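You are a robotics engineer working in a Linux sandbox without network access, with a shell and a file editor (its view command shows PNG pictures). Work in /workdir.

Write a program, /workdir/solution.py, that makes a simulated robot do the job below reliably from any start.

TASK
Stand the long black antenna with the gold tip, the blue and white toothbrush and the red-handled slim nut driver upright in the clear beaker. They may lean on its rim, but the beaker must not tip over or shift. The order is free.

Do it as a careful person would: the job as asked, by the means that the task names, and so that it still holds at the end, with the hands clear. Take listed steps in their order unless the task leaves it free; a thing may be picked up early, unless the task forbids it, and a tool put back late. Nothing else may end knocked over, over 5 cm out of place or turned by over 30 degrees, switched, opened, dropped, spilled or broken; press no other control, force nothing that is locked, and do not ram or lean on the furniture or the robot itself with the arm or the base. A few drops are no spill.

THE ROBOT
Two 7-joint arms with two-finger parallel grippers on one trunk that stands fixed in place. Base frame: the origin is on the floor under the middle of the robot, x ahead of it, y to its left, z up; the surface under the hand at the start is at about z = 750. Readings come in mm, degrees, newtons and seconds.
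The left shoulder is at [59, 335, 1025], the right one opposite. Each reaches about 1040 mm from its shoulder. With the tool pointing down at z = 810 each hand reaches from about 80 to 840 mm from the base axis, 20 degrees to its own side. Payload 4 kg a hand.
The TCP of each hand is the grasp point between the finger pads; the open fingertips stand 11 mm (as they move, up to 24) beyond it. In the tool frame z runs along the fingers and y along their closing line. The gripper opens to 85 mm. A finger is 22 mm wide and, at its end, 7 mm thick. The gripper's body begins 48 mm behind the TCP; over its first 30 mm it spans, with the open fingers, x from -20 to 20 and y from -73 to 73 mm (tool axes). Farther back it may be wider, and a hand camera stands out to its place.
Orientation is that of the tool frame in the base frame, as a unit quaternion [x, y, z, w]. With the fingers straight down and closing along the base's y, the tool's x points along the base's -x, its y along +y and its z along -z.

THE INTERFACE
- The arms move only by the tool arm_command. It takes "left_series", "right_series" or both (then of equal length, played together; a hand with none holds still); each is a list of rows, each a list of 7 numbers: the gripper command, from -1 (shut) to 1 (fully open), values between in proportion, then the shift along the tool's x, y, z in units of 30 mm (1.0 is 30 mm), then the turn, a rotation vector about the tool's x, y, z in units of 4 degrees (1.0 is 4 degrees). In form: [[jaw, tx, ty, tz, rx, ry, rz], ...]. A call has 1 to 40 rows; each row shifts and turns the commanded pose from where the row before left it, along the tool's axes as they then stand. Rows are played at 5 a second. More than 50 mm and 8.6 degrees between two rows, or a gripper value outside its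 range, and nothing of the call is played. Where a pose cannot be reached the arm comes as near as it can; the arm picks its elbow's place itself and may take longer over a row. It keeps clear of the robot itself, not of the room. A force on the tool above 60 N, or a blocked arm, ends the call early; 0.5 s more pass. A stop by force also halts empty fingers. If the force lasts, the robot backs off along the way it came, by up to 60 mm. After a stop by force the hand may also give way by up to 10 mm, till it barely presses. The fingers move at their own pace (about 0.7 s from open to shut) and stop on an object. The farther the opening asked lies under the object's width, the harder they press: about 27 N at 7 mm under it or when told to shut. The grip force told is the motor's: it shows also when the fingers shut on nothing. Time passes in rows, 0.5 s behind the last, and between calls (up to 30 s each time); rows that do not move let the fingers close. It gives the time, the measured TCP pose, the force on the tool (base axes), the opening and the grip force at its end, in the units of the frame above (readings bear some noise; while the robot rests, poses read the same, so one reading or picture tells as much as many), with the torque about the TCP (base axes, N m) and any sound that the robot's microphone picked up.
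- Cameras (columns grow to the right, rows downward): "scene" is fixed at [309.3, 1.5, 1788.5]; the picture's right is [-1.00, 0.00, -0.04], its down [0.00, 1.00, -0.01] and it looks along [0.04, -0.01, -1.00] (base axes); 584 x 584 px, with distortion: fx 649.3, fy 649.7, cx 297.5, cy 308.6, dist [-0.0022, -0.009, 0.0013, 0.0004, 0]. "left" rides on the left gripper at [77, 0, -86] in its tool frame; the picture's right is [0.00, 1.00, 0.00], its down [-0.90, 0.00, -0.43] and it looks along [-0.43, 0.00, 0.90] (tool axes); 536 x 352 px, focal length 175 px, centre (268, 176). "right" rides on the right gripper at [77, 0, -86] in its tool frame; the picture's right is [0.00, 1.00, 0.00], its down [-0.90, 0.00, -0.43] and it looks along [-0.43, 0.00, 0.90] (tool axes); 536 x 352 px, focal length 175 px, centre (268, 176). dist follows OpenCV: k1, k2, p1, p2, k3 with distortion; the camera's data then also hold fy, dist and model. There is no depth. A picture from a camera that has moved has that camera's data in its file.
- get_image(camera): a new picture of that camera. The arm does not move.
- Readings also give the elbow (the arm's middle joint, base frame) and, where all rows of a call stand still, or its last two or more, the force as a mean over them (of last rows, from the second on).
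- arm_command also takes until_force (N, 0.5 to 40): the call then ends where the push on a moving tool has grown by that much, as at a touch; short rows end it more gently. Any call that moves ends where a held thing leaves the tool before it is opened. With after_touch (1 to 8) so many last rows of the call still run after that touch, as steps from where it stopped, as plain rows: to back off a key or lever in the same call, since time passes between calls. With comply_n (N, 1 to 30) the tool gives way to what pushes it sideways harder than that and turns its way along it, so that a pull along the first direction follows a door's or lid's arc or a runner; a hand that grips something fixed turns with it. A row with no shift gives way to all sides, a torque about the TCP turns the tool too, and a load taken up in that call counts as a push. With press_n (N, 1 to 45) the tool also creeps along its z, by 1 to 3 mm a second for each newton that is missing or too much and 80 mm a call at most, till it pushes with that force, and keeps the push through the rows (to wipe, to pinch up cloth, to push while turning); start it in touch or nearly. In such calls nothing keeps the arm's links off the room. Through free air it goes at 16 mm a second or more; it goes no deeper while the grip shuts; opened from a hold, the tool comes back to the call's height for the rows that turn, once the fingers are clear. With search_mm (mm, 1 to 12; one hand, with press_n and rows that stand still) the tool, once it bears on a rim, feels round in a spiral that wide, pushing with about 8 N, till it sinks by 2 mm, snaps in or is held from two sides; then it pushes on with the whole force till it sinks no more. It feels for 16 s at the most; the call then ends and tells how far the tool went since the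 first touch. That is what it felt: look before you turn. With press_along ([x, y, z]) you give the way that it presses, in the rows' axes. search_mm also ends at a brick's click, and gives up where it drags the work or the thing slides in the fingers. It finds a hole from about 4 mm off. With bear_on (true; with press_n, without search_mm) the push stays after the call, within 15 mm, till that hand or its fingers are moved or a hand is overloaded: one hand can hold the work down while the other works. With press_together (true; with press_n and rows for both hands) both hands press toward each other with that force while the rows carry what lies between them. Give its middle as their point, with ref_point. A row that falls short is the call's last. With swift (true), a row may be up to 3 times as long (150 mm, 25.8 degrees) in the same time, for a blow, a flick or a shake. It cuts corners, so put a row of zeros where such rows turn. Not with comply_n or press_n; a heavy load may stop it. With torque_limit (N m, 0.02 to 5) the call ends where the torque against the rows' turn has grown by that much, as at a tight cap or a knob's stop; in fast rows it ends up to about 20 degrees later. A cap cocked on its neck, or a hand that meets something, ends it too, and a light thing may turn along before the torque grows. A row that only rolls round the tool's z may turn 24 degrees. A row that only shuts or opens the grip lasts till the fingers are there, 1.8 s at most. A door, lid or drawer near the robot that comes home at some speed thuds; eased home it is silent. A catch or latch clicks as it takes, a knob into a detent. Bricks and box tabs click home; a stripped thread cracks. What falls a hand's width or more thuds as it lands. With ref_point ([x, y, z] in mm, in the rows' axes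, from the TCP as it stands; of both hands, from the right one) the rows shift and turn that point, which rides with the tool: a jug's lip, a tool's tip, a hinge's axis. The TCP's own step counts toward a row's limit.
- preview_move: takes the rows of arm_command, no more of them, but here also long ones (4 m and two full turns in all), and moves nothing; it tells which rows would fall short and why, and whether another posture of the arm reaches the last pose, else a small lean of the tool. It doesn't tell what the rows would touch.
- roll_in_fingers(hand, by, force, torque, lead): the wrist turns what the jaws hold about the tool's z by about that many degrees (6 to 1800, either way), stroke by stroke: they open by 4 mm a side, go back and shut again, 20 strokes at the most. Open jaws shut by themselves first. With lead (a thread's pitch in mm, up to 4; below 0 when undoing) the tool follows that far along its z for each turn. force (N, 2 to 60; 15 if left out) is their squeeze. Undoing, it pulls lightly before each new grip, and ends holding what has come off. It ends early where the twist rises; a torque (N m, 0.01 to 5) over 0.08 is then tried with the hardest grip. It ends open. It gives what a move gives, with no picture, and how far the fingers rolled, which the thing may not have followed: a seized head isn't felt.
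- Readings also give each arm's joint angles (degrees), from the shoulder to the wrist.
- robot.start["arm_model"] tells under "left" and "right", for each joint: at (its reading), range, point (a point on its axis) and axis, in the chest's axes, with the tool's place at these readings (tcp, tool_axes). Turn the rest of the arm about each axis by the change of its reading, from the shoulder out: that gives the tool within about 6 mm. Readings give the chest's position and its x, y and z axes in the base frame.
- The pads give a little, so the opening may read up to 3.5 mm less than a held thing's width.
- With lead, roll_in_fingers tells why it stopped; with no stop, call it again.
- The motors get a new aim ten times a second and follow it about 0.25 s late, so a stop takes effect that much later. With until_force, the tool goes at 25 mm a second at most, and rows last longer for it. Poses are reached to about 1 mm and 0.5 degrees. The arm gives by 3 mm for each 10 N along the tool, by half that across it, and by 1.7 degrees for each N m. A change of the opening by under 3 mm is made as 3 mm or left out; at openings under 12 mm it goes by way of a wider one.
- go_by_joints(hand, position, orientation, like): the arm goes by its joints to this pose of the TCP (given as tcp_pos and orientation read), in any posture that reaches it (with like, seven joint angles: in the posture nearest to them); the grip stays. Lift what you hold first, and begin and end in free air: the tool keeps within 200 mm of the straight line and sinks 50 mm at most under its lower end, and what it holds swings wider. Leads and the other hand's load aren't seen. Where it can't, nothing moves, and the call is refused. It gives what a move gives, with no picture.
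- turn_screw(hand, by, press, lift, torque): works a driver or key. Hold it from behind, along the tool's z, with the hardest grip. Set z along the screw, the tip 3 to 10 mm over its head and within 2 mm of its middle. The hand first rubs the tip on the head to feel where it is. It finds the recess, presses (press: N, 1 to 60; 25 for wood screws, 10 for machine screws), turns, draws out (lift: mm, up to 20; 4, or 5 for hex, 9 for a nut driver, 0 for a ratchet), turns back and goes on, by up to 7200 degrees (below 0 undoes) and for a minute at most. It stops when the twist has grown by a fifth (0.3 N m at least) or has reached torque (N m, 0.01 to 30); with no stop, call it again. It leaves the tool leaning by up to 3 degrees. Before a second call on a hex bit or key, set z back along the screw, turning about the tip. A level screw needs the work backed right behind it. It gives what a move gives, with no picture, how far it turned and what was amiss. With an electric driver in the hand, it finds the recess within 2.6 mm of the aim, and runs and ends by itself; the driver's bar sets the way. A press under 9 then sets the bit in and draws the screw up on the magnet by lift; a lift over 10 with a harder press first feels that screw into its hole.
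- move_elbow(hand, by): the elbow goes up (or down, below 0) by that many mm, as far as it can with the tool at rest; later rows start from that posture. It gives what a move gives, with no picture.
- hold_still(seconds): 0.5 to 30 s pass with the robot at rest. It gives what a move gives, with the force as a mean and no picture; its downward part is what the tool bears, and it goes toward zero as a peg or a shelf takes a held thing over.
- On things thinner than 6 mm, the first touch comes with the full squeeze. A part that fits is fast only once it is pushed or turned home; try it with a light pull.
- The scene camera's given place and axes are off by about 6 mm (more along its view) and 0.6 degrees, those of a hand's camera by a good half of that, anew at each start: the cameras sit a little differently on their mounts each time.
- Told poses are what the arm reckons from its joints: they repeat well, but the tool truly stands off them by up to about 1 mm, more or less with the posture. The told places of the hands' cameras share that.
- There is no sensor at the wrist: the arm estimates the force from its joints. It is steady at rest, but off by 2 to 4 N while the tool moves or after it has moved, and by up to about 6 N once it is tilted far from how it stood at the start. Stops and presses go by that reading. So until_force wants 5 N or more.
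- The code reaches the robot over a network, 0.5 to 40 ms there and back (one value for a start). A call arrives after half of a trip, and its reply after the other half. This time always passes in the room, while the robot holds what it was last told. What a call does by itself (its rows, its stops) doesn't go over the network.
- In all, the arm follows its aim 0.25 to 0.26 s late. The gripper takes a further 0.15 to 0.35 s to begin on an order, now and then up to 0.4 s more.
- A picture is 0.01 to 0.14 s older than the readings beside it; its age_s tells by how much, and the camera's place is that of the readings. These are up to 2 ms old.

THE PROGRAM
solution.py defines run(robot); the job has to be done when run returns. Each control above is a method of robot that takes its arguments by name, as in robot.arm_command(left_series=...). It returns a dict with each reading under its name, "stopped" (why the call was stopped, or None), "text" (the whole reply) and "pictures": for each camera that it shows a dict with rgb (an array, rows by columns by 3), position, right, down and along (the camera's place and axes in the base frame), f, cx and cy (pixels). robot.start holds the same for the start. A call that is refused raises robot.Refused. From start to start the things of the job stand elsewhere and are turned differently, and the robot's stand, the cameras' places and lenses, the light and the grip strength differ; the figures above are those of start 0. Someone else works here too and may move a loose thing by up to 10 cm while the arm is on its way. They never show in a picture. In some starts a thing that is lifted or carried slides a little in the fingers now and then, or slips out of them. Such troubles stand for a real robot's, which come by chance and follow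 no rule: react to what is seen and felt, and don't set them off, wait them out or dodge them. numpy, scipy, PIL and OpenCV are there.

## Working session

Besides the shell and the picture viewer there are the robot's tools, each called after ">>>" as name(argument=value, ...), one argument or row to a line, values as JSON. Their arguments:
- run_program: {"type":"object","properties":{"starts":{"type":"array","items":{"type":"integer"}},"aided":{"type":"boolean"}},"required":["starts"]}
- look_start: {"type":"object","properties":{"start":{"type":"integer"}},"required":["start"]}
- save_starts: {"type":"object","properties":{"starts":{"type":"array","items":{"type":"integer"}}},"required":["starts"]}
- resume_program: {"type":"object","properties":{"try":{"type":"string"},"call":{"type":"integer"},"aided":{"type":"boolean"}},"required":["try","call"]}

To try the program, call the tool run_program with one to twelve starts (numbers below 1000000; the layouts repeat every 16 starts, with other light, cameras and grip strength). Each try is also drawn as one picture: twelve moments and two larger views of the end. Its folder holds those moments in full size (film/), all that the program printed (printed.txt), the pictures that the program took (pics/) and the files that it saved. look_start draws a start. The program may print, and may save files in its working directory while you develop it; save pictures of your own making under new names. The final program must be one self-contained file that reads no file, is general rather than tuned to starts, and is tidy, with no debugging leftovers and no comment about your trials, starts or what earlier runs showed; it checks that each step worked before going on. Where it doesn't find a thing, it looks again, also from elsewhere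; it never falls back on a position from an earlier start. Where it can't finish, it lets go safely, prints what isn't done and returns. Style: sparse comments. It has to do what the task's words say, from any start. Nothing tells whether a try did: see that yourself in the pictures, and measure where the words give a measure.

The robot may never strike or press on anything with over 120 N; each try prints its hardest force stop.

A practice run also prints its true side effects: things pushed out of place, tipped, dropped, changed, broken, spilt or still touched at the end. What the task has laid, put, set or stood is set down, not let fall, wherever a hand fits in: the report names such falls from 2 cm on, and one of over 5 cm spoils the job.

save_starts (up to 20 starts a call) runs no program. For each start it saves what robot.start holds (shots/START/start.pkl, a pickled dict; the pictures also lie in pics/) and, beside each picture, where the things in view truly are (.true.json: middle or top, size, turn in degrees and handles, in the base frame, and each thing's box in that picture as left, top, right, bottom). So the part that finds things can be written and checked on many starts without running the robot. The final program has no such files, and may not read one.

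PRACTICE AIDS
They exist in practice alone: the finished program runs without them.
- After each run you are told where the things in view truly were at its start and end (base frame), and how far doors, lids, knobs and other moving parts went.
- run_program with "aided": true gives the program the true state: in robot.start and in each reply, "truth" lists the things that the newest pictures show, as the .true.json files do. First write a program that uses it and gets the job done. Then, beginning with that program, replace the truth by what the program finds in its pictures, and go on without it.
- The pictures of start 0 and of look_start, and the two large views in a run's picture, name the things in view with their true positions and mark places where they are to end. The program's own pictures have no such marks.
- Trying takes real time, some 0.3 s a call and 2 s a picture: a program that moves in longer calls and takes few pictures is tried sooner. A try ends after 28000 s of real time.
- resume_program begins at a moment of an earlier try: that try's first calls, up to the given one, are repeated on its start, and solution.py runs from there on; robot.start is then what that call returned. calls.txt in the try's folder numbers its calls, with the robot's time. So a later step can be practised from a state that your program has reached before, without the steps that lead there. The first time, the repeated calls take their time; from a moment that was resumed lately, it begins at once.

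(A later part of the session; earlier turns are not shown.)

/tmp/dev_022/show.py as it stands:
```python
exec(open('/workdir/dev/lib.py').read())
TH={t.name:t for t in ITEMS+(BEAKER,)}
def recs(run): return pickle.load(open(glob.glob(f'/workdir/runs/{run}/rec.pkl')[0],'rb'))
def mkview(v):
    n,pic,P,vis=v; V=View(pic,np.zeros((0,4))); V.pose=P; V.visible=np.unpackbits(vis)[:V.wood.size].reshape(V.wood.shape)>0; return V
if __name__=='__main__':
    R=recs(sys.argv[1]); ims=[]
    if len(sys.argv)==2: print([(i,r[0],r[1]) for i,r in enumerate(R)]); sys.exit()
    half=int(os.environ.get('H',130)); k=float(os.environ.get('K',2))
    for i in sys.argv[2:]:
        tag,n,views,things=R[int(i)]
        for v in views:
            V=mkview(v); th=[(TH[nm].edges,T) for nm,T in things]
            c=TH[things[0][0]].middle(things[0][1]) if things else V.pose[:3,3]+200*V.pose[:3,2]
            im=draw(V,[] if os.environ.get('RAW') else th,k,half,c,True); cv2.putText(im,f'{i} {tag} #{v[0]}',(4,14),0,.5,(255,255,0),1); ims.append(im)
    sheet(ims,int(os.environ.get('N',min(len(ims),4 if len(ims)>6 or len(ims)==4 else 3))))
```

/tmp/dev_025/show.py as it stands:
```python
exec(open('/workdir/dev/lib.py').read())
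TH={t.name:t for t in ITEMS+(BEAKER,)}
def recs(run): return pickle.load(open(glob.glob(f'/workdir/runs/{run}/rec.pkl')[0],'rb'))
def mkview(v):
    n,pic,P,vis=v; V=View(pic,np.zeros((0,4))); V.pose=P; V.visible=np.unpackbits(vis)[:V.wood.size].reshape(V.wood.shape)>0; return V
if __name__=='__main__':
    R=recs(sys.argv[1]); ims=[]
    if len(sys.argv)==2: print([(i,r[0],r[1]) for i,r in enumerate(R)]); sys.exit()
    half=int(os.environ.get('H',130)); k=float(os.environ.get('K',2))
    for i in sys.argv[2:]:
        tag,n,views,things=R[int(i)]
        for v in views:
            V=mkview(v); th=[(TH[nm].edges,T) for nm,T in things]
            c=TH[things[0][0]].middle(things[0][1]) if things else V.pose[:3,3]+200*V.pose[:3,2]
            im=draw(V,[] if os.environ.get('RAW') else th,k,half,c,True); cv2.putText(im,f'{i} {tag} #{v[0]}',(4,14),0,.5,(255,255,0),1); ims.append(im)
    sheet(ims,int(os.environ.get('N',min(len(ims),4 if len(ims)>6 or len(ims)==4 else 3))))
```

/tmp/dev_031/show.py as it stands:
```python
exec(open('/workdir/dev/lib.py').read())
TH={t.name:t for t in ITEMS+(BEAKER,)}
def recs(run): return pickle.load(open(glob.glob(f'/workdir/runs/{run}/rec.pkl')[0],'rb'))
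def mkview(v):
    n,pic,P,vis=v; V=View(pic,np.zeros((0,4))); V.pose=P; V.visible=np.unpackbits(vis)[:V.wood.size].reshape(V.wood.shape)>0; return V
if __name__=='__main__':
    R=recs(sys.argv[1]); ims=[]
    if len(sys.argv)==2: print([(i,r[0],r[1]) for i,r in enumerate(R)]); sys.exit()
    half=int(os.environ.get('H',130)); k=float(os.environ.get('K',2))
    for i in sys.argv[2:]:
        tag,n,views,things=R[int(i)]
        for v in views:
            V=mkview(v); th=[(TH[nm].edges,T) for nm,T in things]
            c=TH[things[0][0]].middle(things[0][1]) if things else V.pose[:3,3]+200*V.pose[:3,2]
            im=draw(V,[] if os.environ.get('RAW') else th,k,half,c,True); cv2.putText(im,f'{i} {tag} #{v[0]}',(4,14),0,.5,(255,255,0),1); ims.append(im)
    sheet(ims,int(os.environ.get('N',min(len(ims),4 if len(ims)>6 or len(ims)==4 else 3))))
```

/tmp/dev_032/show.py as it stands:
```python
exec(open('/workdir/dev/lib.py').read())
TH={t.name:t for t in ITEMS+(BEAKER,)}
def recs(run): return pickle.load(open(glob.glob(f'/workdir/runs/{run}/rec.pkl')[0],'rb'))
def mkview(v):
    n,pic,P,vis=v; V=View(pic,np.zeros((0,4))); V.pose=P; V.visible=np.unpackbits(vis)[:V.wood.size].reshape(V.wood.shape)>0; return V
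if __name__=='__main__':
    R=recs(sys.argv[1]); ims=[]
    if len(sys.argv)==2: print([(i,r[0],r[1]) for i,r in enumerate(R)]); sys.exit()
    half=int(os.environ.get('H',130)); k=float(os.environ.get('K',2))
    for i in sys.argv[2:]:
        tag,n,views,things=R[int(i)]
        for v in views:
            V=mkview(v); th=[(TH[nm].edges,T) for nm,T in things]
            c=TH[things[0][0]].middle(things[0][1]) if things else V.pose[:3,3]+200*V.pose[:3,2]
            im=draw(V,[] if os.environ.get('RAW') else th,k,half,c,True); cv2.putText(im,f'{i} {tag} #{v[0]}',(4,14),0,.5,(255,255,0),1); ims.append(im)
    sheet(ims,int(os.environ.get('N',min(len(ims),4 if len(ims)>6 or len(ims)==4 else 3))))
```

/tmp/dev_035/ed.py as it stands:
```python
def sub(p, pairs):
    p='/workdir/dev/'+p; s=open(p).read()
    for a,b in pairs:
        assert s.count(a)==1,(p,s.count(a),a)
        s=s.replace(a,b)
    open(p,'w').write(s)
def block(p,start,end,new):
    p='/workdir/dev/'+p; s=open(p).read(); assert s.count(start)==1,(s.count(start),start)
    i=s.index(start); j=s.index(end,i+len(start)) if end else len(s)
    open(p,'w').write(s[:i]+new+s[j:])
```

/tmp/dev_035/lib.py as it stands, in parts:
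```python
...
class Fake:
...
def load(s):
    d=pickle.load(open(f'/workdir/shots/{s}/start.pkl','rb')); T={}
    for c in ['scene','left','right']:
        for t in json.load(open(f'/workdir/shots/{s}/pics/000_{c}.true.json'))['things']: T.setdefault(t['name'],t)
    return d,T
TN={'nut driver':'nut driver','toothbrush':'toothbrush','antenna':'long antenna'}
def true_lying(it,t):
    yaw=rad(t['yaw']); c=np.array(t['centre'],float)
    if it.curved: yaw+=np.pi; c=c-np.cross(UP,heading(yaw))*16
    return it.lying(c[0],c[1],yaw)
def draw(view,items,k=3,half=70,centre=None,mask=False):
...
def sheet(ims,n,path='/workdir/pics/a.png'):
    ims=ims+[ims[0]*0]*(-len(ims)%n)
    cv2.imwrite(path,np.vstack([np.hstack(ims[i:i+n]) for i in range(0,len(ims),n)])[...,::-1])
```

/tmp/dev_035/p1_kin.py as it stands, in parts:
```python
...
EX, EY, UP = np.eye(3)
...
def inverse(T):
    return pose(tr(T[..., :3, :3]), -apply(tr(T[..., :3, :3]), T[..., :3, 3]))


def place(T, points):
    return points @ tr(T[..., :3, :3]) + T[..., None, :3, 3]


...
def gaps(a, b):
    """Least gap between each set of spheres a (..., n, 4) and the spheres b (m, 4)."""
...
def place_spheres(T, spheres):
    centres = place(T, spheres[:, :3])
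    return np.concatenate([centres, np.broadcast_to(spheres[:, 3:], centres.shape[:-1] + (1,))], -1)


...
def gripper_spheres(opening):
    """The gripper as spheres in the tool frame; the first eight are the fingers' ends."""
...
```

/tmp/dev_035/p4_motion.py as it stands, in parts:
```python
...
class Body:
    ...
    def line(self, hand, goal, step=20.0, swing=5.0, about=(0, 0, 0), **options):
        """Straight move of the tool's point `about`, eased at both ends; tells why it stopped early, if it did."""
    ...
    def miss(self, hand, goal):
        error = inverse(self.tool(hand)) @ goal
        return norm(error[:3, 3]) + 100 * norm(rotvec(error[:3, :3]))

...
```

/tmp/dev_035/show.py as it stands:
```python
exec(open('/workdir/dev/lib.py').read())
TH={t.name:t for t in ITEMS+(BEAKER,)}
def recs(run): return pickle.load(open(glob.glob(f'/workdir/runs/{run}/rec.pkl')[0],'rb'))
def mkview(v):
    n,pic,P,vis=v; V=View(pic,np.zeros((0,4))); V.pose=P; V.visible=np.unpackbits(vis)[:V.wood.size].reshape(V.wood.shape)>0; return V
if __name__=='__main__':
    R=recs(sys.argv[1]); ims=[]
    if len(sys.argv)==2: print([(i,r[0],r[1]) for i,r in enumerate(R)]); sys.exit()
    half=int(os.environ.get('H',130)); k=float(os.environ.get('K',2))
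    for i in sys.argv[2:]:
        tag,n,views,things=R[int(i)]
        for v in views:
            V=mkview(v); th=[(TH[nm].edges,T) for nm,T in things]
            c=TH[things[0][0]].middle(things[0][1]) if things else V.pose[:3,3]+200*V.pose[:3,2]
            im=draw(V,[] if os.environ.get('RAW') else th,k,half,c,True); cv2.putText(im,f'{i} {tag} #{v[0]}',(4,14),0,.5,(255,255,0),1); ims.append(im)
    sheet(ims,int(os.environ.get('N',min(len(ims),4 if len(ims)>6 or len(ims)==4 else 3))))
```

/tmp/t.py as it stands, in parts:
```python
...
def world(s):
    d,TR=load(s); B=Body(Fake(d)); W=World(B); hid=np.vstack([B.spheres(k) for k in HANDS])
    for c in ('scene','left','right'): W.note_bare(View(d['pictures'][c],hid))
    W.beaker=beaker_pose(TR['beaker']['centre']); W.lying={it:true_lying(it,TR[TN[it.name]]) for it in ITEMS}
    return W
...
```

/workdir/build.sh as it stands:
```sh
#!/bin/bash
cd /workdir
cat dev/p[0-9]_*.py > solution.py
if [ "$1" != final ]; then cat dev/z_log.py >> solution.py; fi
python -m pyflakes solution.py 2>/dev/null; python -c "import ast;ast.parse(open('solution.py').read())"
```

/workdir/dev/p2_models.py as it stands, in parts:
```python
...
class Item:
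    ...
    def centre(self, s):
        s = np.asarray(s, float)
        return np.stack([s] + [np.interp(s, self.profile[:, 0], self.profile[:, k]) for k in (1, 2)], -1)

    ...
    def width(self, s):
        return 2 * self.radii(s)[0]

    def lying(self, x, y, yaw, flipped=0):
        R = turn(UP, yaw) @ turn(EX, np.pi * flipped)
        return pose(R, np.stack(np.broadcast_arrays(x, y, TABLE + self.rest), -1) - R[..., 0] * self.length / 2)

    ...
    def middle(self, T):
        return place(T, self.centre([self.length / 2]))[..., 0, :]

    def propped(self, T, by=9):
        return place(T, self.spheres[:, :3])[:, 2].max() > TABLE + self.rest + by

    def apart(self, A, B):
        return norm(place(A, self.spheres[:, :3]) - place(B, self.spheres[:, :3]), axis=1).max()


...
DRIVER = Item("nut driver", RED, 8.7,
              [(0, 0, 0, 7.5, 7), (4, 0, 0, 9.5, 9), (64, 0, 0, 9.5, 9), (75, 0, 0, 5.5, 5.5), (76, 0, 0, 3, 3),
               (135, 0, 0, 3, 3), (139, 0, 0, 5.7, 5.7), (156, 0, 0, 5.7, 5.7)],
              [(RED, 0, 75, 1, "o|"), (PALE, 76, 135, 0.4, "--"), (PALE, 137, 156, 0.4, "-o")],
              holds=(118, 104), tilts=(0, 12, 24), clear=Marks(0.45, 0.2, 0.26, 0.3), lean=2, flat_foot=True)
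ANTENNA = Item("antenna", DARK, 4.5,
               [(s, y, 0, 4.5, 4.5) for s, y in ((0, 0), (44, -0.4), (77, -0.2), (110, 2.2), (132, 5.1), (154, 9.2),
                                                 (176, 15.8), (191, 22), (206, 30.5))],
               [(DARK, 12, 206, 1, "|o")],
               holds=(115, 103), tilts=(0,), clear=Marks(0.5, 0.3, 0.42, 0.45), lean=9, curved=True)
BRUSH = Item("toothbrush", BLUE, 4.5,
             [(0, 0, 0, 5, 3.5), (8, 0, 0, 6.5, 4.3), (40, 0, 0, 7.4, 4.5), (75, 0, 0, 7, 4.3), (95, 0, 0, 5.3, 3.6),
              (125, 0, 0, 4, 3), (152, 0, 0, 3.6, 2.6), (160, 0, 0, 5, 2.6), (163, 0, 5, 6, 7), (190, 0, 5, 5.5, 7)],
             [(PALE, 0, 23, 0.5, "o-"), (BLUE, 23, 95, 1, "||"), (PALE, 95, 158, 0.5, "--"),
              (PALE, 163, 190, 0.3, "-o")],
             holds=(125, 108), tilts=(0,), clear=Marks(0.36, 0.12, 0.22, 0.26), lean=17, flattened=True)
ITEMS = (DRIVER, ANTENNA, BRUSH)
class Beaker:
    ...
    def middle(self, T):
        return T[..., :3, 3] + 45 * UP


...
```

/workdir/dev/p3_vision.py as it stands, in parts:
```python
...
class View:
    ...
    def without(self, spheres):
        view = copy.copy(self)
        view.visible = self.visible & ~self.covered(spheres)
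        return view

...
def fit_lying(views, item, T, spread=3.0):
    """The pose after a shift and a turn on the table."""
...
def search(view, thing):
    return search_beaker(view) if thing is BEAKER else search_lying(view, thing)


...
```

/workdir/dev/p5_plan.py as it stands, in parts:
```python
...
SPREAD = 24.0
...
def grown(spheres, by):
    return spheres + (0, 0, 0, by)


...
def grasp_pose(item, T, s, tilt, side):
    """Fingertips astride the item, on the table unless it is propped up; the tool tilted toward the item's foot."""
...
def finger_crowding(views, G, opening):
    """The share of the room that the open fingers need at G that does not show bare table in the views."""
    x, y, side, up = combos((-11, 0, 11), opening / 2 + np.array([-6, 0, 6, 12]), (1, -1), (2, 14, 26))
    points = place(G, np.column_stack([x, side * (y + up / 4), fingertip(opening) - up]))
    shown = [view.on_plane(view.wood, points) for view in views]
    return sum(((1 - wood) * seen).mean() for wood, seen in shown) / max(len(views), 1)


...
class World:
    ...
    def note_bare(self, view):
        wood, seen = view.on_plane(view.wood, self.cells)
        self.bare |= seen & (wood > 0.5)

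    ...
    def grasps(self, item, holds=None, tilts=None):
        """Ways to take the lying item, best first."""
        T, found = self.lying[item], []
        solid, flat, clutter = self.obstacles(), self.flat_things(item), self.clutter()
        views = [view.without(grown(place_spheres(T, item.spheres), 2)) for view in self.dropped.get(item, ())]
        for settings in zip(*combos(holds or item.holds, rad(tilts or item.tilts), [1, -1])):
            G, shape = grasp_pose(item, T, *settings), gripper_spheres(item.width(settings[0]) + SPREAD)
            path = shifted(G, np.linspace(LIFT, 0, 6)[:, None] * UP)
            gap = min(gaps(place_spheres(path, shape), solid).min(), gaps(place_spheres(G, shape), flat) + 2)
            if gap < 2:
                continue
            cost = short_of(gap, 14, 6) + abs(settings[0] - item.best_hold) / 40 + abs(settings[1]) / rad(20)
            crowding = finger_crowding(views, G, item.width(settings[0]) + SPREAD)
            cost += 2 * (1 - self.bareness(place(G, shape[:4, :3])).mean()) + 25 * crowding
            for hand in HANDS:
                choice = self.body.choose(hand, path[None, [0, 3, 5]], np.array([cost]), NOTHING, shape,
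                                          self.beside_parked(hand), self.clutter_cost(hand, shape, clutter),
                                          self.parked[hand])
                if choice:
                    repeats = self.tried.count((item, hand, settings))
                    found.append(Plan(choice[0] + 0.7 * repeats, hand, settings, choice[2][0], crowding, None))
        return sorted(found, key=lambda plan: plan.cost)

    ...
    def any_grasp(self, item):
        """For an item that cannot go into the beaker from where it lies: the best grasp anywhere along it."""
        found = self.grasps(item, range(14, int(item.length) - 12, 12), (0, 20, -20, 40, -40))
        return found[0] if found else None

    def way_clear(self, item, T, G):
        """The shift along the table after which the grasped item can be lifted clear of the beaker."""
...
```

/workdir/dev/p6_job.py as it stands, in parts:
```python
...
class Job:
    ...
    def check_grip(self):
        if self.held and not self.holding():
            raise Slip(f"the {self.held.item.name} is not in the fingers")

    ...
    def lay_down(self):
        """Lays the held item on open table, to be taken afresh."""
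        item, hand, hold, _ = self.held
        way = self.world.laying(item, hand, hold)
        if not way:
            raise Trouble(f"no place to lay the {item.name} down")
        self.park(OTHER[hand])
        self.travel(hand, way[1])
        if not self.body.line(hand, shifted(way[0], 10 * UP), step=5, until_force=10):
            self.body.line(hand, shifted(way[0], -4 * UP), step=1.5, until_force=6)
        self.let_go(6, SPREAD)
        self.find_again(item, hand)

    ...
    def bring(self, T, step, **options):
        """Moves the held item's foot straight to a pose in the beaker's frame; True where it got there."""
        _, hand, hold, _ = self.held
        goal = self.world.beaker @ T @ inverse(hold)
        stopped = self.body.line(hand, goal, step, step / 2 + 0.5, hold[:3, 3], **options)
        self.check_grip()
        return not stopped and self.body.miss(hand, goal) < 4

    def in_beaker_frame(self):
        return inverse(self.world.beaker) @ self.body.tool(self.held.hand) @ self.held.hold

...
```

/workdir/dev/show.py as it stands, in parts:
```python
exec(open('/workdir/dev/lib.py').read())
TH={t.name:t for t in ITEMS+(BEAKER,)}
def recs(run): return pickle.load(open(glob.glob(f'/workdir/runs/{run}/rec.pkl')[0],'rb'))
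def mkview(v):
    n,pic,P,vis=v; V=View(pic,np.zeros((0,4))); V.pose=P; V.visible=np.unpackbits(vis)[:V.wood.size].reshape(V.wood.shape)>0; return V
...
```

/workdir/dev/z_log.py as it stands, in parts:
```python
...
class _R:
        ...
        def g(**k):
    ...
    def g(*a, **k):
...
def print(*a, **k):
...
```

View /workdir/runs/039_start367/film.png

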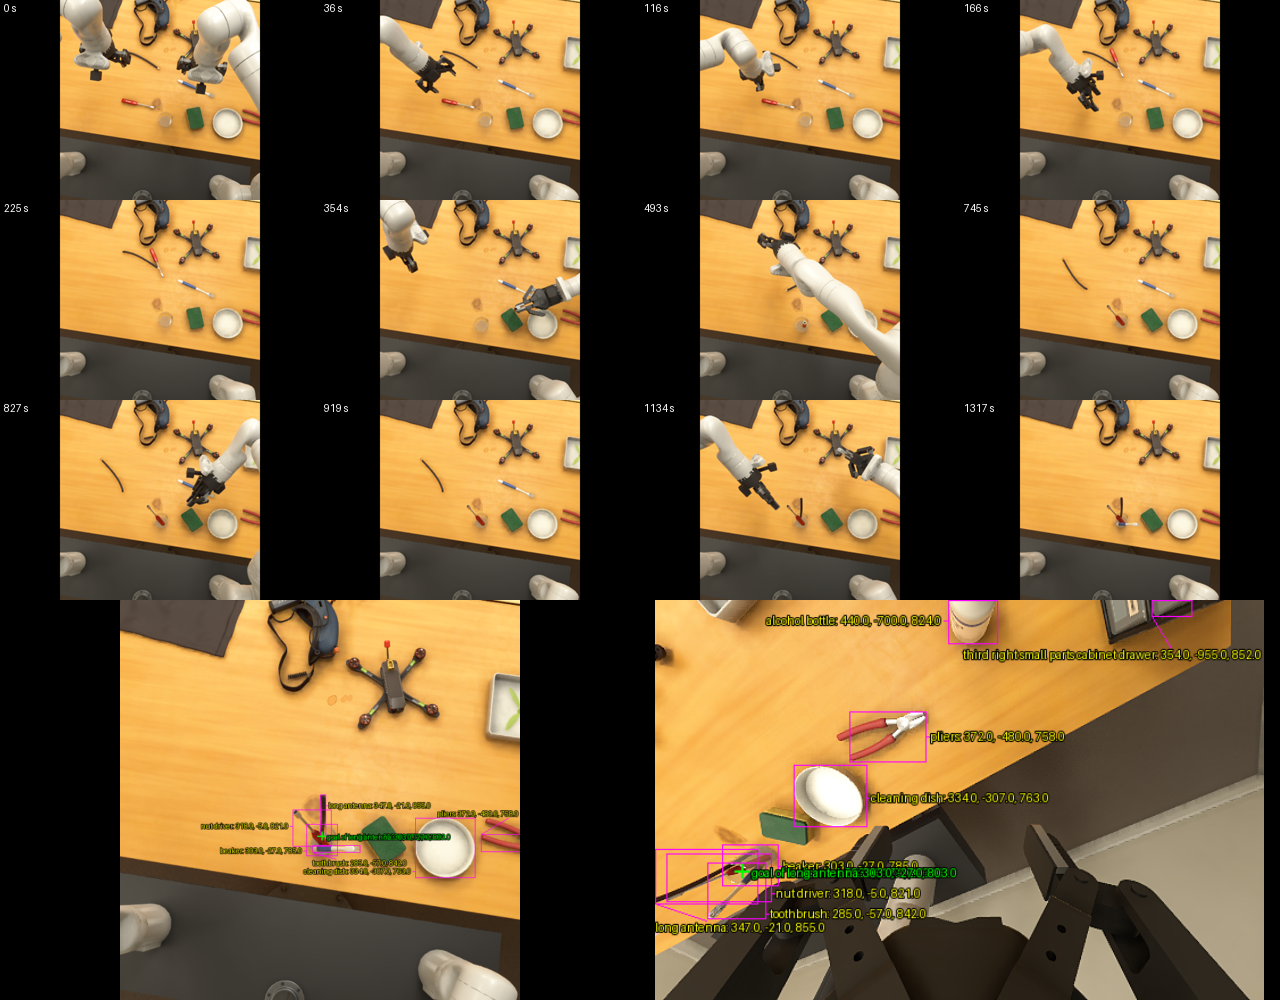

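```bash
cd /workdir && sed -n 103,142p runs/039_start367/calls.txt | tr '\n' ';'; echo; ls runs/039_start367/pics | grep png | sed -n 1,200p | tr '\n' ' '; echo; sed -n '/ 241\]/,/ 346\]/p' runs/039_start367/log.txt | cut -c1-200
```

```text
103 236.4 s get_image;104 239.3 s arm_command;105 240.7 s arm_command;106 242.2 s arm_command;107 244.1 s arm_command;108 245.9 s go_by_joints;109 248.1 s go_by_joints;110 249.9 s go_by_joints;111 251.3 s go_by_joints;112 253.9 s go_by_joints;113 255.9 s go_by_joints;114 257.9 s go_by_joints;115 259.8 s go_by_joints;116 261.8 s go_by_joints;117 263.8 s go_by_joints;118 263.8 s get_image;119 267.5 s arm_command;120 267.5 s get_image;121 268.9 s arm_command;122 271.2 s go_by_joints;123 274.4 s go_by_joints;124 277.7 s go_by_joints;125 279.1 s go_by_joints;126 280.6 s go_by_joints;127 283.1 s go_by_joints;128 285.5 s go_by_joints;129 288.0 s go_by_joints;130 290.4 s go_by_joints;131 290.5 s get_image;132 292.5 s go_by_joints;133 295.2 s go_by_joints;134 297.9 s go_by_joints;135 300.5 s go_by_joints;136 303.2 s go_by_joints;137 306.1 s go_by_joints;138 308.8 s go_by_joints;139 309.9 s go_by_joints;140 309.9 s get_image;141 312.5 s go_by_joints;142 314.7 s go_by_joints;
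000_left.png 000_right.png 000_scene.png 008_right.png 011_right.png 023_left.png 027_left.png 031_left.png 044_right.png 058_left.png 060_left.png 062_left.png 082_right.png 093_left.png 099_left.png 100_right.png 101_scene.png 107_left.png 111_left.png 124_right.png 126_right.png 128_right.png 145_left.png 148_left.png 160_left.png 170_left.png 189_left.png 206_right.png 217_left.png 220_left.png 225_left.png 227_left.png 229_left.png 246_right.png 248_right.png 252_right.png 267_right.png 281_left.png 289_left.png 290_left.png 294_left.png 299_left.png 300_right.png 301_scene.png 306_right.png 318_left.png 320_left.png 322_left.png 340_right.png 342_right.png 345_right.png 360_right.png 374_left.png 383_left.png 384_right.png 385_scene.png 389_left.png 392_left.png 406_right.png 408_right.png 410_right.png 425_right.png 436_left.png 445_left.png 446_right.png 447_scene.png 451_left.png 455_left.png 469_right.png 471_right.png 473_right.png 495_left.png 497_left.png 500_left.png 515_left.png 523_right.png 528_right.png 530_right.png 532_right.png 549_left.png 551_left.png 569_left.png 575_left.png 592_left.png 594_left.png 597_left.png 616_left.png 632_right.png 
[ 241] pick nut driver True w7.3 F42.9 z23.8 (0.2s #105)
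[ 244] insertion near=False 0.5 foot[  0.  -13.7   6.3] lean2.0@-90 (0.2s #107)
[ 264] fit_beaker check_hold [306.9 -47.2] q0.38 (0.0s #118)
[ 264] fit_held nut driver wide=False q0.43 0.35 ev2.7 d[-2.3 -0.   4.2] r[-0.  -1.6  0.2] mid[ 374.5 -177.3  931.7] foot[ 373.8 -175.1  853.7] lean1.7@-73  (0.1s #118)
[ 264] check_hold True beaker [307.7 -46.8] w6.8  (0.9s #118)
[ 264] insertion near=True 0.3 foot[  0.  -13.7   6.3] lean2.0@-90 (0.2s #118)
[ 268] fit_beaker check_hold [283.8 -29.4] q0.23 (0.0s #120)
[ 268] check_hold False beaker [307.7 -46.8] w6.8  (0.1s #120)
[ 268] lower False foot[ -1.8 -14.1  91.3] lean0.4@-46 want foot[  0.  -13.7   6.3] lean2.0@-90 F[-6.6, 1.8, -0.5] (0.1s #120)
[ 310] fit_beaker check_beaker [283.3 -33.5] q0.51 (0.1s #140)
[ 310] check_contents  lost=[] (0.0s #140)
[ 310] check_beaker beaker [283.3 -33.5]  (1.5s #140)
[ 310] insertion near=False 0.7 foot[  0.  -13.7   6.3] lean2.0@-90 (0.3s #140)
[ 346] fit_beaker check_hold [283.3 -33.3] q0.41 (0.0s #157)
```

```bash
cd /workdir && python3 - <<'E'
import cv2,numpy as np
p='runs/039_start367/pics/'
ims=[cv2.resize(cv2.imread(p+n),None,fx=1.25,fy=1.25) for n in ('145_left.png','148_left.png','160_left.png','170_left.png')]
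cv2.imwrite('pics/a.png',np.vstack([np.hstack(ims[:2]),np.hstack(ims[2:])]))
E
```

```text
(no output)
```

View /workdir/pics/a.png

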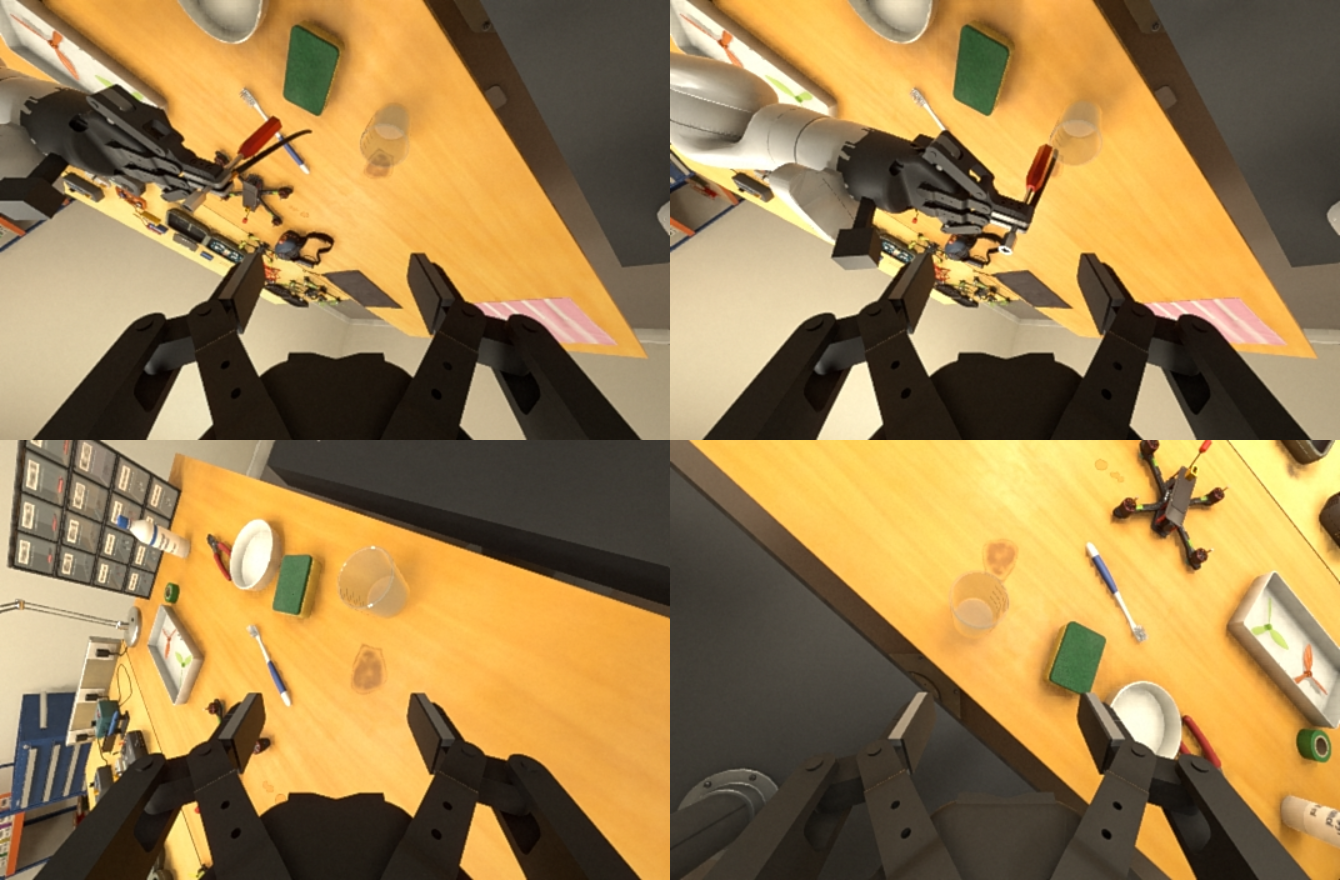

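```bash
cd /workdir/dev && cat > /tmp/t2.py <<'E'
import os,sys
os.chdir('/workdir/dev')
__name__='x'
exec(open('show.py').read())
R=recs('039_start367')
print([(i,r[0],r[1],[t[0] for t in r[3]]) for i,r in enumerate(R[:16])])
ant=[r for r in R if r[0]=='recog' and r[3][0][0]=='antenna'][0][3][0][1]
tag,n,views,things=[r for r in R if r[0]=='rest'][0]
V=[mkview(v) for v in views]; T=things[0][1]
T=fit_lying(V,DRIVER,max(search(V[0],DRIVER),key=lambda f:f[0])[1]) if not DRIVER.propped(T) else T
print(DRIVER.propped(T), place(T,DRIVER.centre([0,156])))
VV=[v.without(grown(place_spheres(T,DRIVER.spheres),2)) for v in V]
for s in (14,26,38,50,62,74,86,104,118,134):
    G=grasp_pose(DRIVER,T,s,0,-1); op=DRIVER.width(s)+SPREAD
    print(s,'crowd %.3f'%finger_crowding(VV,G,op),'gap open %.1f shut %.1f'%(gaps(place_spheres(G,gripper_spheres(op)),place_spheres(ant,ANTENNA.spheres)),gaps(place_spheres(G,gripper_spheres(DRIVER.width(s))),place_spheres(ant,ANTENNA.spheres))))
ims=[draw(v,[(DRIVER.edges,T),(ANTENNA.edges,ant)],2.4,130,DRIVER.middle(T),True) for v in V]
for r in R:
    if r[0]=='recog' and r[1] in (101,103): ims.append(draw(mkview(r[2][0]),[(DRIVER.edges,r[3][0][1]),(ANTENNA.edges,ant)],2.4,130,DRIVER.middle(T),True))
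sheet(ims,2)
E
python3 /tmp/t2.py
```

```text
[(0, 'recog', 6, ['beaker']), (1, 'survey', 17, ['beaker']), (2, 'recog', 20, ['nut driver']), (3, 'recog', 23, ['antenna']), (4, 'recog', 33, ['toothbrush']), (5, 'recog', 44, ['nut driver']), (6, 'recog', 46, ['nut driver']), (7, 'recog', 48, ['nut driver']), (8, 'survey', 73, ['beaker']), (9, 'recog', 85, ['nut driver']), (10, 'rest', 88, ['nut driver']), (11, 'recog', 99, ['nut driver']), (12, 'recog', 101, ['nut driver']), (13, 'recog', 103, ['nut driver']), (14, 'held', 118, ['nut driver', 'beaker']), (15, 'survey', 140, ['beaker'])]
False [[649.63  76.93 758.7 ]
 [517.12  -5.39 758.7 ]]
14 crowd 0.000 gap open 19.5 shut 29.0
26 crowd 0.000 gap open 12.4 shut 21.9
38 crowd 0.010 gap open 5.7 shut 15.5
50 crowd 0.058 gap open -0.6 shut 8.9
62 crowd 0.147 gap open -5.7 shut 2.6
74 crowd 0.198 gap open -7.6 shut -0.6
86 crowd 0.185 gap open -8.1 shut -4.3
104 crowd 0.076 gap open -2.4 shut -8.2
118 crowd 0.005 gap open 4.8 shut -5.3
134 crowd 0.000 gap open 13.8 shut 7.6
```

View /workdir/pics/a.png

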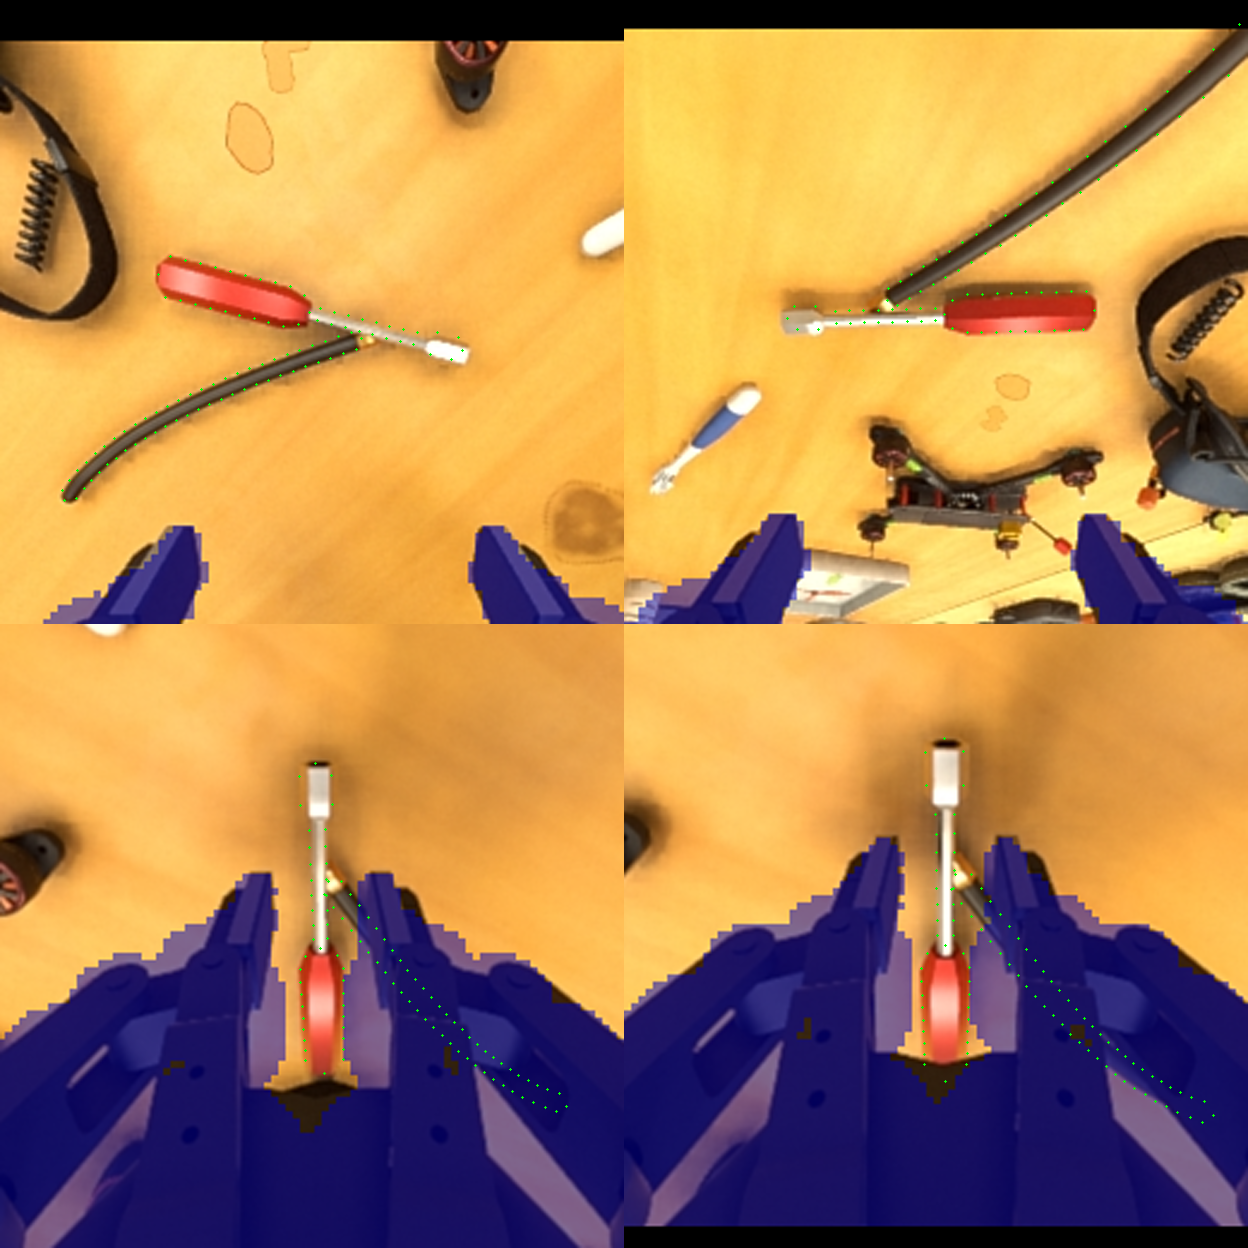

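```bash
cd /workdir && sed -n '/ 620\]/,/ 722\] check_beaker/p' runs/039_start367/log.txt | cut -c1-200; cd dev; python3 - <<'E'
import os,sys
__name__='x'
exec(open('show.py').read())
R=recs('039_start367')
ims=[]
for tag,n,views,things in R:
    if tag=='held' and 290<n<310:
        V=mkview(views[0]); ims.append(draw(V,[(TH[nm].edges,T) for nm,T in things],2.2,130,things[0][1][:3,3]+50*UP,True)); print(n)
sheet(ims,3 if len(ims)!=4 else 2)
E
```

```text
[ 620] pick antenna True w6.8 F43.1 z24.1 (0.2s #282)
[ 624] insertion near=False 3.5 foot[13.4 -1.2  6.6] lean9.2@-5 (0.3s #284)
[ 649] fit_beaker check_hold [282.5 -30.6] q0.38 (0.0s #297)
[ 649] fit_standing nut driver global=True q0.36 mid[283.2 -47.3 831.2] foot[  1.6 -13.6   3.2] lean1.5@-155  (0.5s #297)
[ 649] fit_held antenna wide=False q0.57 0.39 ev7.7 d[-2.1 -0.3  0.9] r[ 5.9 -0.   0.2] mid[347.7  88.4 956.7] foot[343.4  89.  853.8] lean1.5@-4  (0.1s #297)
[ 649] check_hold True beaker [283.4 -32.8] w6.8  (2.2s #297)
[ 649] insertion near=True 2.8 foot[13.2  2.3  6.6] lean9.2@10 (0.3s #297)
[ 654] fit_beaker check_hold [282.7 -30.7] q0.40 (0.0s #299)
[ 654] fit_standing nut driver global=True q0.35 mid[283.6 -47.  831.1] foot[  0.7 -13.8   3.1] lean0.5@-144  (0.4s #299)
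[ 654] fit_held antenna wide=False q0.71 0.42 ev10.9 d[-0.6 -0.2 -1.4] r[-13.1  -0.   -0.1] mid[302.5 -30.8 943.1] foot[298.1 -30.5 840.2] lean1.6@5  (0.1s #299)
[ 654] check_hold True beaker [283.4 -32.8] w6.8  (2.1s #299)
[ 662] fit_beaker check_hold [282.6 -30.6] q0.39 (0.0s #302)
[ 662] fit_standing nut driver global=True q0.35 mid[283.5 -47.2 831. ] foot[  0.4 -14.1   3. ] lean0.3@-141  (0.5s #302)
[ 662] fit_held antenna wide=False q0.58 0.43 ev7.2 d[-4.4 -0.9  2.4] r[-10.3  -0.7  -0.3] mid[301.3 -27.8 897.4] foot[297.8 -29.4 794.5] lean1.5@48  (0.1s #302)
[ 662] check_hold True beaker [283.4 -32.8] w7.3  (0.7s #302)
[ 664] lower False foot[15.1  2.4 47.9] lean1.7@41 want foot[13.2  2.3  6.6] lean9.2@10 F[-4.0, -1.5, -8.0] (2.8s #303)
[ 666]   TEXT 304 ['left hand out of reach, approached as far as the arm can: row 3 (row 3: joint 4 at its end (1 is at the shoulder); short by 7.0 mm and 0.0 degrees)']
[ 675]   STOP 308 go_by_joints stopped (left hand): the held thing left the tool; the commanded pose is no | None
[ 675] SLIP antenna mid [ 503.  283. 1030.] axis [-0.7 -0.5 -0.5]
[ 675] PRINT Setback: the antenna is not in the fingers
[ 722] fit_beaker check_beaker [301.7 -25.7] q0.41 (0.1s #329)
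[ 722] fit_standing nut driver global=True q0.37 mid[315.2  -4.5 822.1] foot[-11.1 -13.9   7. ] lean33.4@55  (0.7s #329)
[ 722] presence nut driver True 0.61 q0.37 (2.1s #329)
[ 722] fit_standing antenna global=True q0.13 mid[322.9   3.4 838.8] foot[-20.3 -14.3   5.1] lean36.0@45  (1.3s #329)
[ 722] presence antenna False 0.24 q0.13 (3.5s #329)
[ 722] check_contents 
      IN nut driver foot[-11.1 -13.9   7. ] lean33.4@55 mid[315.2  -4.5 822.1]  lost=['antenna'] (8.4s #329)
[ 722] check_beaker beaker [301.7 -25.7]  (9.7s #329)
297
299
302
```

View /workdir/pics/a.png

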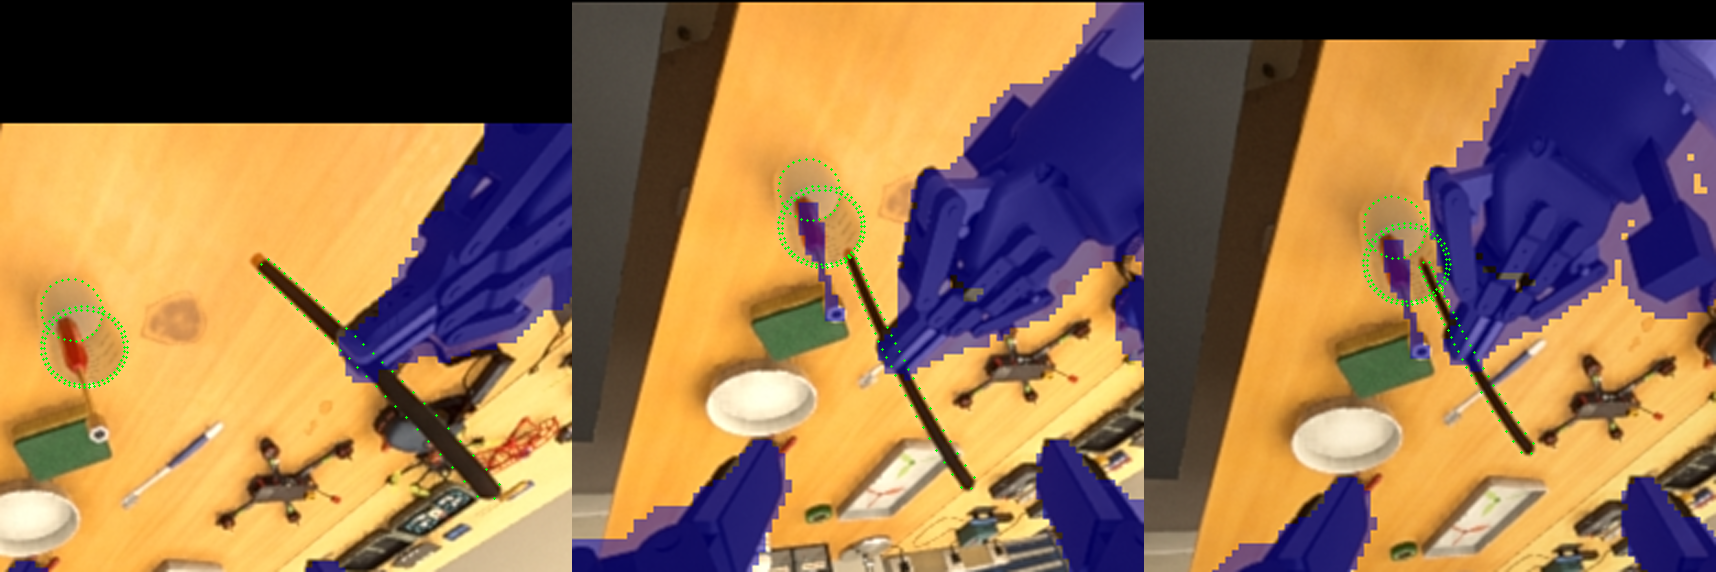

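```bash
cd /workdir && grep -c "lower True" runs/03[0-9]_*/log.txt | awk -F: '{s+=$2} END {print s" lower True"}'; for f in runs/03[0-9]_*/log.txt; do grep -B2 "lower False" $f | grep -v "^--" | sed -E "s/ \([0-9.]+s (#[0-9]+)\)/ \1/; s/^/$(echo $f | cut -c6-17) /" | cut -c1-175; done; grep -h "out of reach" runs/03[0-9]_*/log.txt | cut -c1-200
```

```text
173 lower True
030_start506 [ 299] fit_held antenna wide=True q0.62 0.37 d[-94.5 -28.1  -8.4] r[-150.3  -45.8   -4.8] mid[ 508.3 -261.5  852.3] foot[ 472.8 -307.7  767.4] lean35.4@53  #122
030_start506 [ 299] check_hold True beaker [ 517.3 -248.7] w7.3  #122
030_start506 [ 299] lower False foot[-44.5 -59.   17.4] lean35.4@53 want foot[ 8.6 10.2  6.6] lean10.3@50 F[3.4, -0.2, 0.9] #122
032_start344 [ 415] fit_held toothbrush wide=True q0.18 0.12 ev0.7 d[-11.1  -0.   -5.6] r[  0.  -72.5  -0.1] mid[ 659.  -126.1  955.1] foot[707.6 -48.5 929.7] lean74.5@-122  #
032_start344 [ 415] check_hold False beaker [ 665.2 -175.1] w9.2  #194
032_start344 [ 415] lower False foot[-15.1   4.7  90.7] lean7.4@165 want foot[-3.1  0.8  6.8] lean15.2@165 F[2.2, 4.4, -2.4] #194
032_start344 [ 499] fit_held toothbrush wide=True q0.18 0.06 ev0.8 d[-4.1 -0.  33.6] r[  0.  -59.8  -0. ] mid[ 638.9 -163.3  952.2] foot[686.2 -93.7 908.1] lean62.3@-124  #231
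032_start344 [ 499] check_hold False beaker [ 665.7 -175. ] w9.2  #231
032_start344 [ 499] lower False foot[-13.5   5.   90.9] lean7.9@166 want foot[-3.1  0.8  6.8] lean15.2@165 F[2.9, 3.6, -2.1] #231
032_start344 [ 589] fit_held toothbrush wide=True q0.18 0.16 ev0.7 d[ -0.8   0.1 -53.9] r[ -0.  -83.5  -0.1] mid[657.8 -80.8 975.2] foot[683.4  10.4 967.8] lean85.5@-106  #274
032_start344 [ 589] check_hold False beaker [ 666.2 -174.9] w9.2  #274
032_start344 [ 589] lower False foot[-14.8   0.7  90.8] lean7.9@180 want foot[-3.2  0.   6.8] lean15.2@180 F[0.5, 3.3, -2.0] #274
032_start344 [ 922] fit_held toothbrush wide=False q0.19 0.17 ev1.0 d[-1.2  0.  -1.4] r[0.1 0.9 0. ] mid[ 639.4 -167.   933.8] foot[ 649.6 -171.3  839.5] lean6.7@157  #425
032_start344 [ 922] check_hold False beaker [ 665.3 -175.2] w7.6  #425
032_start344 [ 922] lower False foot[-15.6   4.4  90.7] lean6.9@165 want foot[-5.1  1.4  6.8] lean13.7@165 F[1.0, 3.5, -3.2] #425
032_start350 [ 449] fit_held toothbrush wide=False q0.19 0.14 ev1.1 d[-0.9 -0.  -3.1] r[ 0.   0.8 -0. ] mid[ 265.2 -224.   934.4] foot[ 271.7 -231.4  839.9] lean5.9@131  #204
032_start350 [ 449] check_hold False beaker [ 282.  -243.4] w9.2  #204
032_start350 [ 449] lower False foot[-9.8 13.2 90.7] lean6.3@125 want foot[-4.2  6.   6.7] lean12.2@125 F[1.0, -4.8, -0.4] #204
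035_start344 [ 470] fit_held toothbrush wide=True q0.17 0.10 ev0.7 d[ 4.3 -0.1 20.2] r[  0.  -59.   -0.1] mid[ 639.2 -163.7  953.7] foot[684.5 -94.4 907.2] lean60.7@-123  #212
035_start344 [ 470] check_hold False beaker [ 664.8 -175.1] w10.1  #212
035_start344 [ 470] lower False foot[-16.6   4.8  91. ] lean5.9@166 want foot[-7.1  1.9  6.7] lean11.8@165 F[2.6, 3.6, -1.0] #212
035_start351 [ 513] fit_held toothbrush wide=False q0.18 0.16 ev1.0 d[ 2.7 -0.  -0.2] r[ 0.  -0.3 -0.3] mid[280.1 -28.1 938.1] foot[285.9 -39.9 844. ] lean7.9@116  #226
035_start351 [ 513] check_hold False beaker [294.8 -51.9] w10.0  #226
035_start351 [ 513] lower False foot[-8.7 12.6 91.2] lean7.6@117 want foot[-1.6  2.7  6.8] lean15.2@120 F[-1.1, -2.2, -1.9] #226
039_start360 [ 402] fit_held toothbrush wide=True q0.15 0.16 ev1.0 d[-4.5 -0.   9.6] r[  0.  -84.6  -0.4] mid[ 645.1 -194.6  953. ] foot[ 693.1 -276.3  946.3] lean86.0@120  #1
039_start360 [ 402] check_hold False beaker [ 665.6 -174. ] w10.3  #181
039_start360 [ 402] lower False foot[-17.   -4.2  90.3] lean5.8@-163 want foot[-7.1 -1.9  6.7] lean11.8@-165 F[-1.6, -0.3, 0.5] #181
039_start367 [ 268] fit_beaker check_hold [283.8 -29.4] q0.23 #120
039_start367 [ 268] check_hold False beaker [307.7 -46.8] w6.8  #120
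039_start367 [ 268] lower False foot[ -1.8 -14.1  91.3] lean0.4@-46 want foot[  0.  -13.7   6.3] lean2.0@-90 F[-6.6, 1.8, -0.5] #120
039_start367 [ 662] fit_held antenna wide=False q0.58 0.43 ev7.2 d[-4.4 -0.9  2.4] r[-10.3  -0.7  -0.3] mid[301.3 -27.8 897.4] foot[297.8 -29.4 794.5] lean1.5@48  #302
039_start367 [ 662] check_hold True beaker [283.4 -32.8] w7.3  #302
039_start367 [ 664] lower False foot[15.1  2.4 47.9] lean1.7@41 want foot[13.2  2.3  6.6] lean9.2@10 F[-4.0, -1.5, -8.0] #303
039_start367 [1106] fit_held toothbrush wide=False q0.18 0.16 ev1.1 d[-1.   0.  -1.3] r[0. 1. 0.] mid[259.4 -23.  931.3] foot[280.1 -16.3 838.8] lean13.2@-162  #498
039_start367 [1106] check_hold False beaker [301.9 -26.1] w9.9  #498
039_start367 [1106] lower False foot[-22.4  10.4  89.8] lean13.2@-158 want foot[-2.8 16.   6.9] lean15.6@-160 F[-6.9, 2.2, 1.9] #498
039_start369 [ 631] has_moved antenna MOVED #292
039_start369 [ 631] check_hold False beaker [413.7 -15.5] w10.0  #292
039_start369 [ 631] lower False foot[14.6  6.1 90.7] lean7.7@58 want foot[ 7.2 -3.7  6.9] lean15.6@55 F[-1.5, -2.0, 0.0] #292
[ 666]   TEXT 304 ['left hand out of reach, approached as far as the arm can: row 3 (row 3: joint 4 at its end (1 is at the shoulder); short by 7.0 mm and 0.0 degrees)']
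```

```bash
cd /workdir/dev && python3 - <<'E'
exec(open('ed.py').read())
sub('p5_plan.py',[('''            gap = min(gaps(place_spheres(path, shape), solid).min(), gaps(place_spheres(G, shape), flat) + 2)
''','''            closing = place_spheres(G, np.vstack([shape, gripper_spheres(item.width(settings[0]))]))
            gap = min(gaps(place_spheres(path, shape), solid).min(), gaps(closing, flat) + 2)
''')])
sub('p6_job.py',[('''        _, hand, hold, _ = self.held
        goal = self.world.beaker @ T @ inverse(hold)
        stopped = self.body.line(hand, goal, step, step / 2 + 0.5, hold[:3, 3], **options)
        self.check_grip()
        return not stopped and self.body.miss(hand, goal) < 4
''','''        item, hand, hold, _ = self.held
        goal = self.world.beaker @ T @ inverse(hold)
        stopped = self.body.line(hand, goal, step, step / 2 + 0.5, hold[:3, 3], **options)
        self.check_grip()
        return not stopped and item.apart(self.in_beaker_frame(), T) < 4
''')])
E
cat > /tmp/t3.py <<'E'
import os,sys
os.chdir('/workdir/dev')
__name__='x'
exec(open('show.py').read())
d,_=load(5007)
R=recs('039_start367'); j=Job(Fake(d)); w=j.world
for tag,n,views,things in R[:11]:
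    for v in views: w.note_bare(mkview(v))
w.beaker=R[8][3][-1][1]; w.lying={ANTENNA:R[3][3][0][1],BRUSH:R[4][3][0][1],DRIVER:R[11][3][0][1]}; w.dropped[DRIVER]=[mkview(v) for v in R[10][2]]
print([g[:3] for g in w.grasps(DRIVER)]); g=w.any_grasp(DRIVER); print(g[:3],g.crowding)
T=w.lying[DRIVER]; print(w.way_clear(DRIVER,T,grasp_pose(DRIVER,T,*g.settings)))
for s in range(5000,5016):
    d,tt=load(s)
    if not all(n in tt for n in TN.values()) or 'beaker' not in tt: print(s,'-'); continue
    L={it:true_lying(it,tt[TN[it.name]]) for it in ITEMS}
    print(s,[round(float(gaps(place_spheres(grasp_pose(it,T,it.best_hold,0,1),gripper_spheres(8)),np.vstack([place_spheres(P,o.spheres) for o,P in L.items() if o is not it])))) for it,T in L.items()],end=' ')
E
OMP_NUM_THREADS=1 python3 /tmp/t3.py
```

```text
[]
(np.float64(1.4984048069838627), 'right', (np.int64(134), np.float64(0.0), np.int64(1))) 0.0
[0. 0. 0.]
5000 [107, 138, 145] 5001 [123, 113, 172] 5002 [54, 44, 108] 5003 [93, 142, 90] 5004 [203, 174, 211] 5005 [179, 124, 109] 5006 [107, 159, 178] 5007 [146, 159, 168] 5008 [164, 123, 156] 5009 [197, 210, 228] 5010 [157, 73, 93] 5011 [72, 97, 121] 5012 [96, 115, 196] 5013 [86, 124, 146] 5014 [97, 91, 61] 5015 [109, 255, 137] 
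```

```bash
cd /workdir && ./build.sh && cp -r dev /tmp/dev_040
```

```text
(no output)
```

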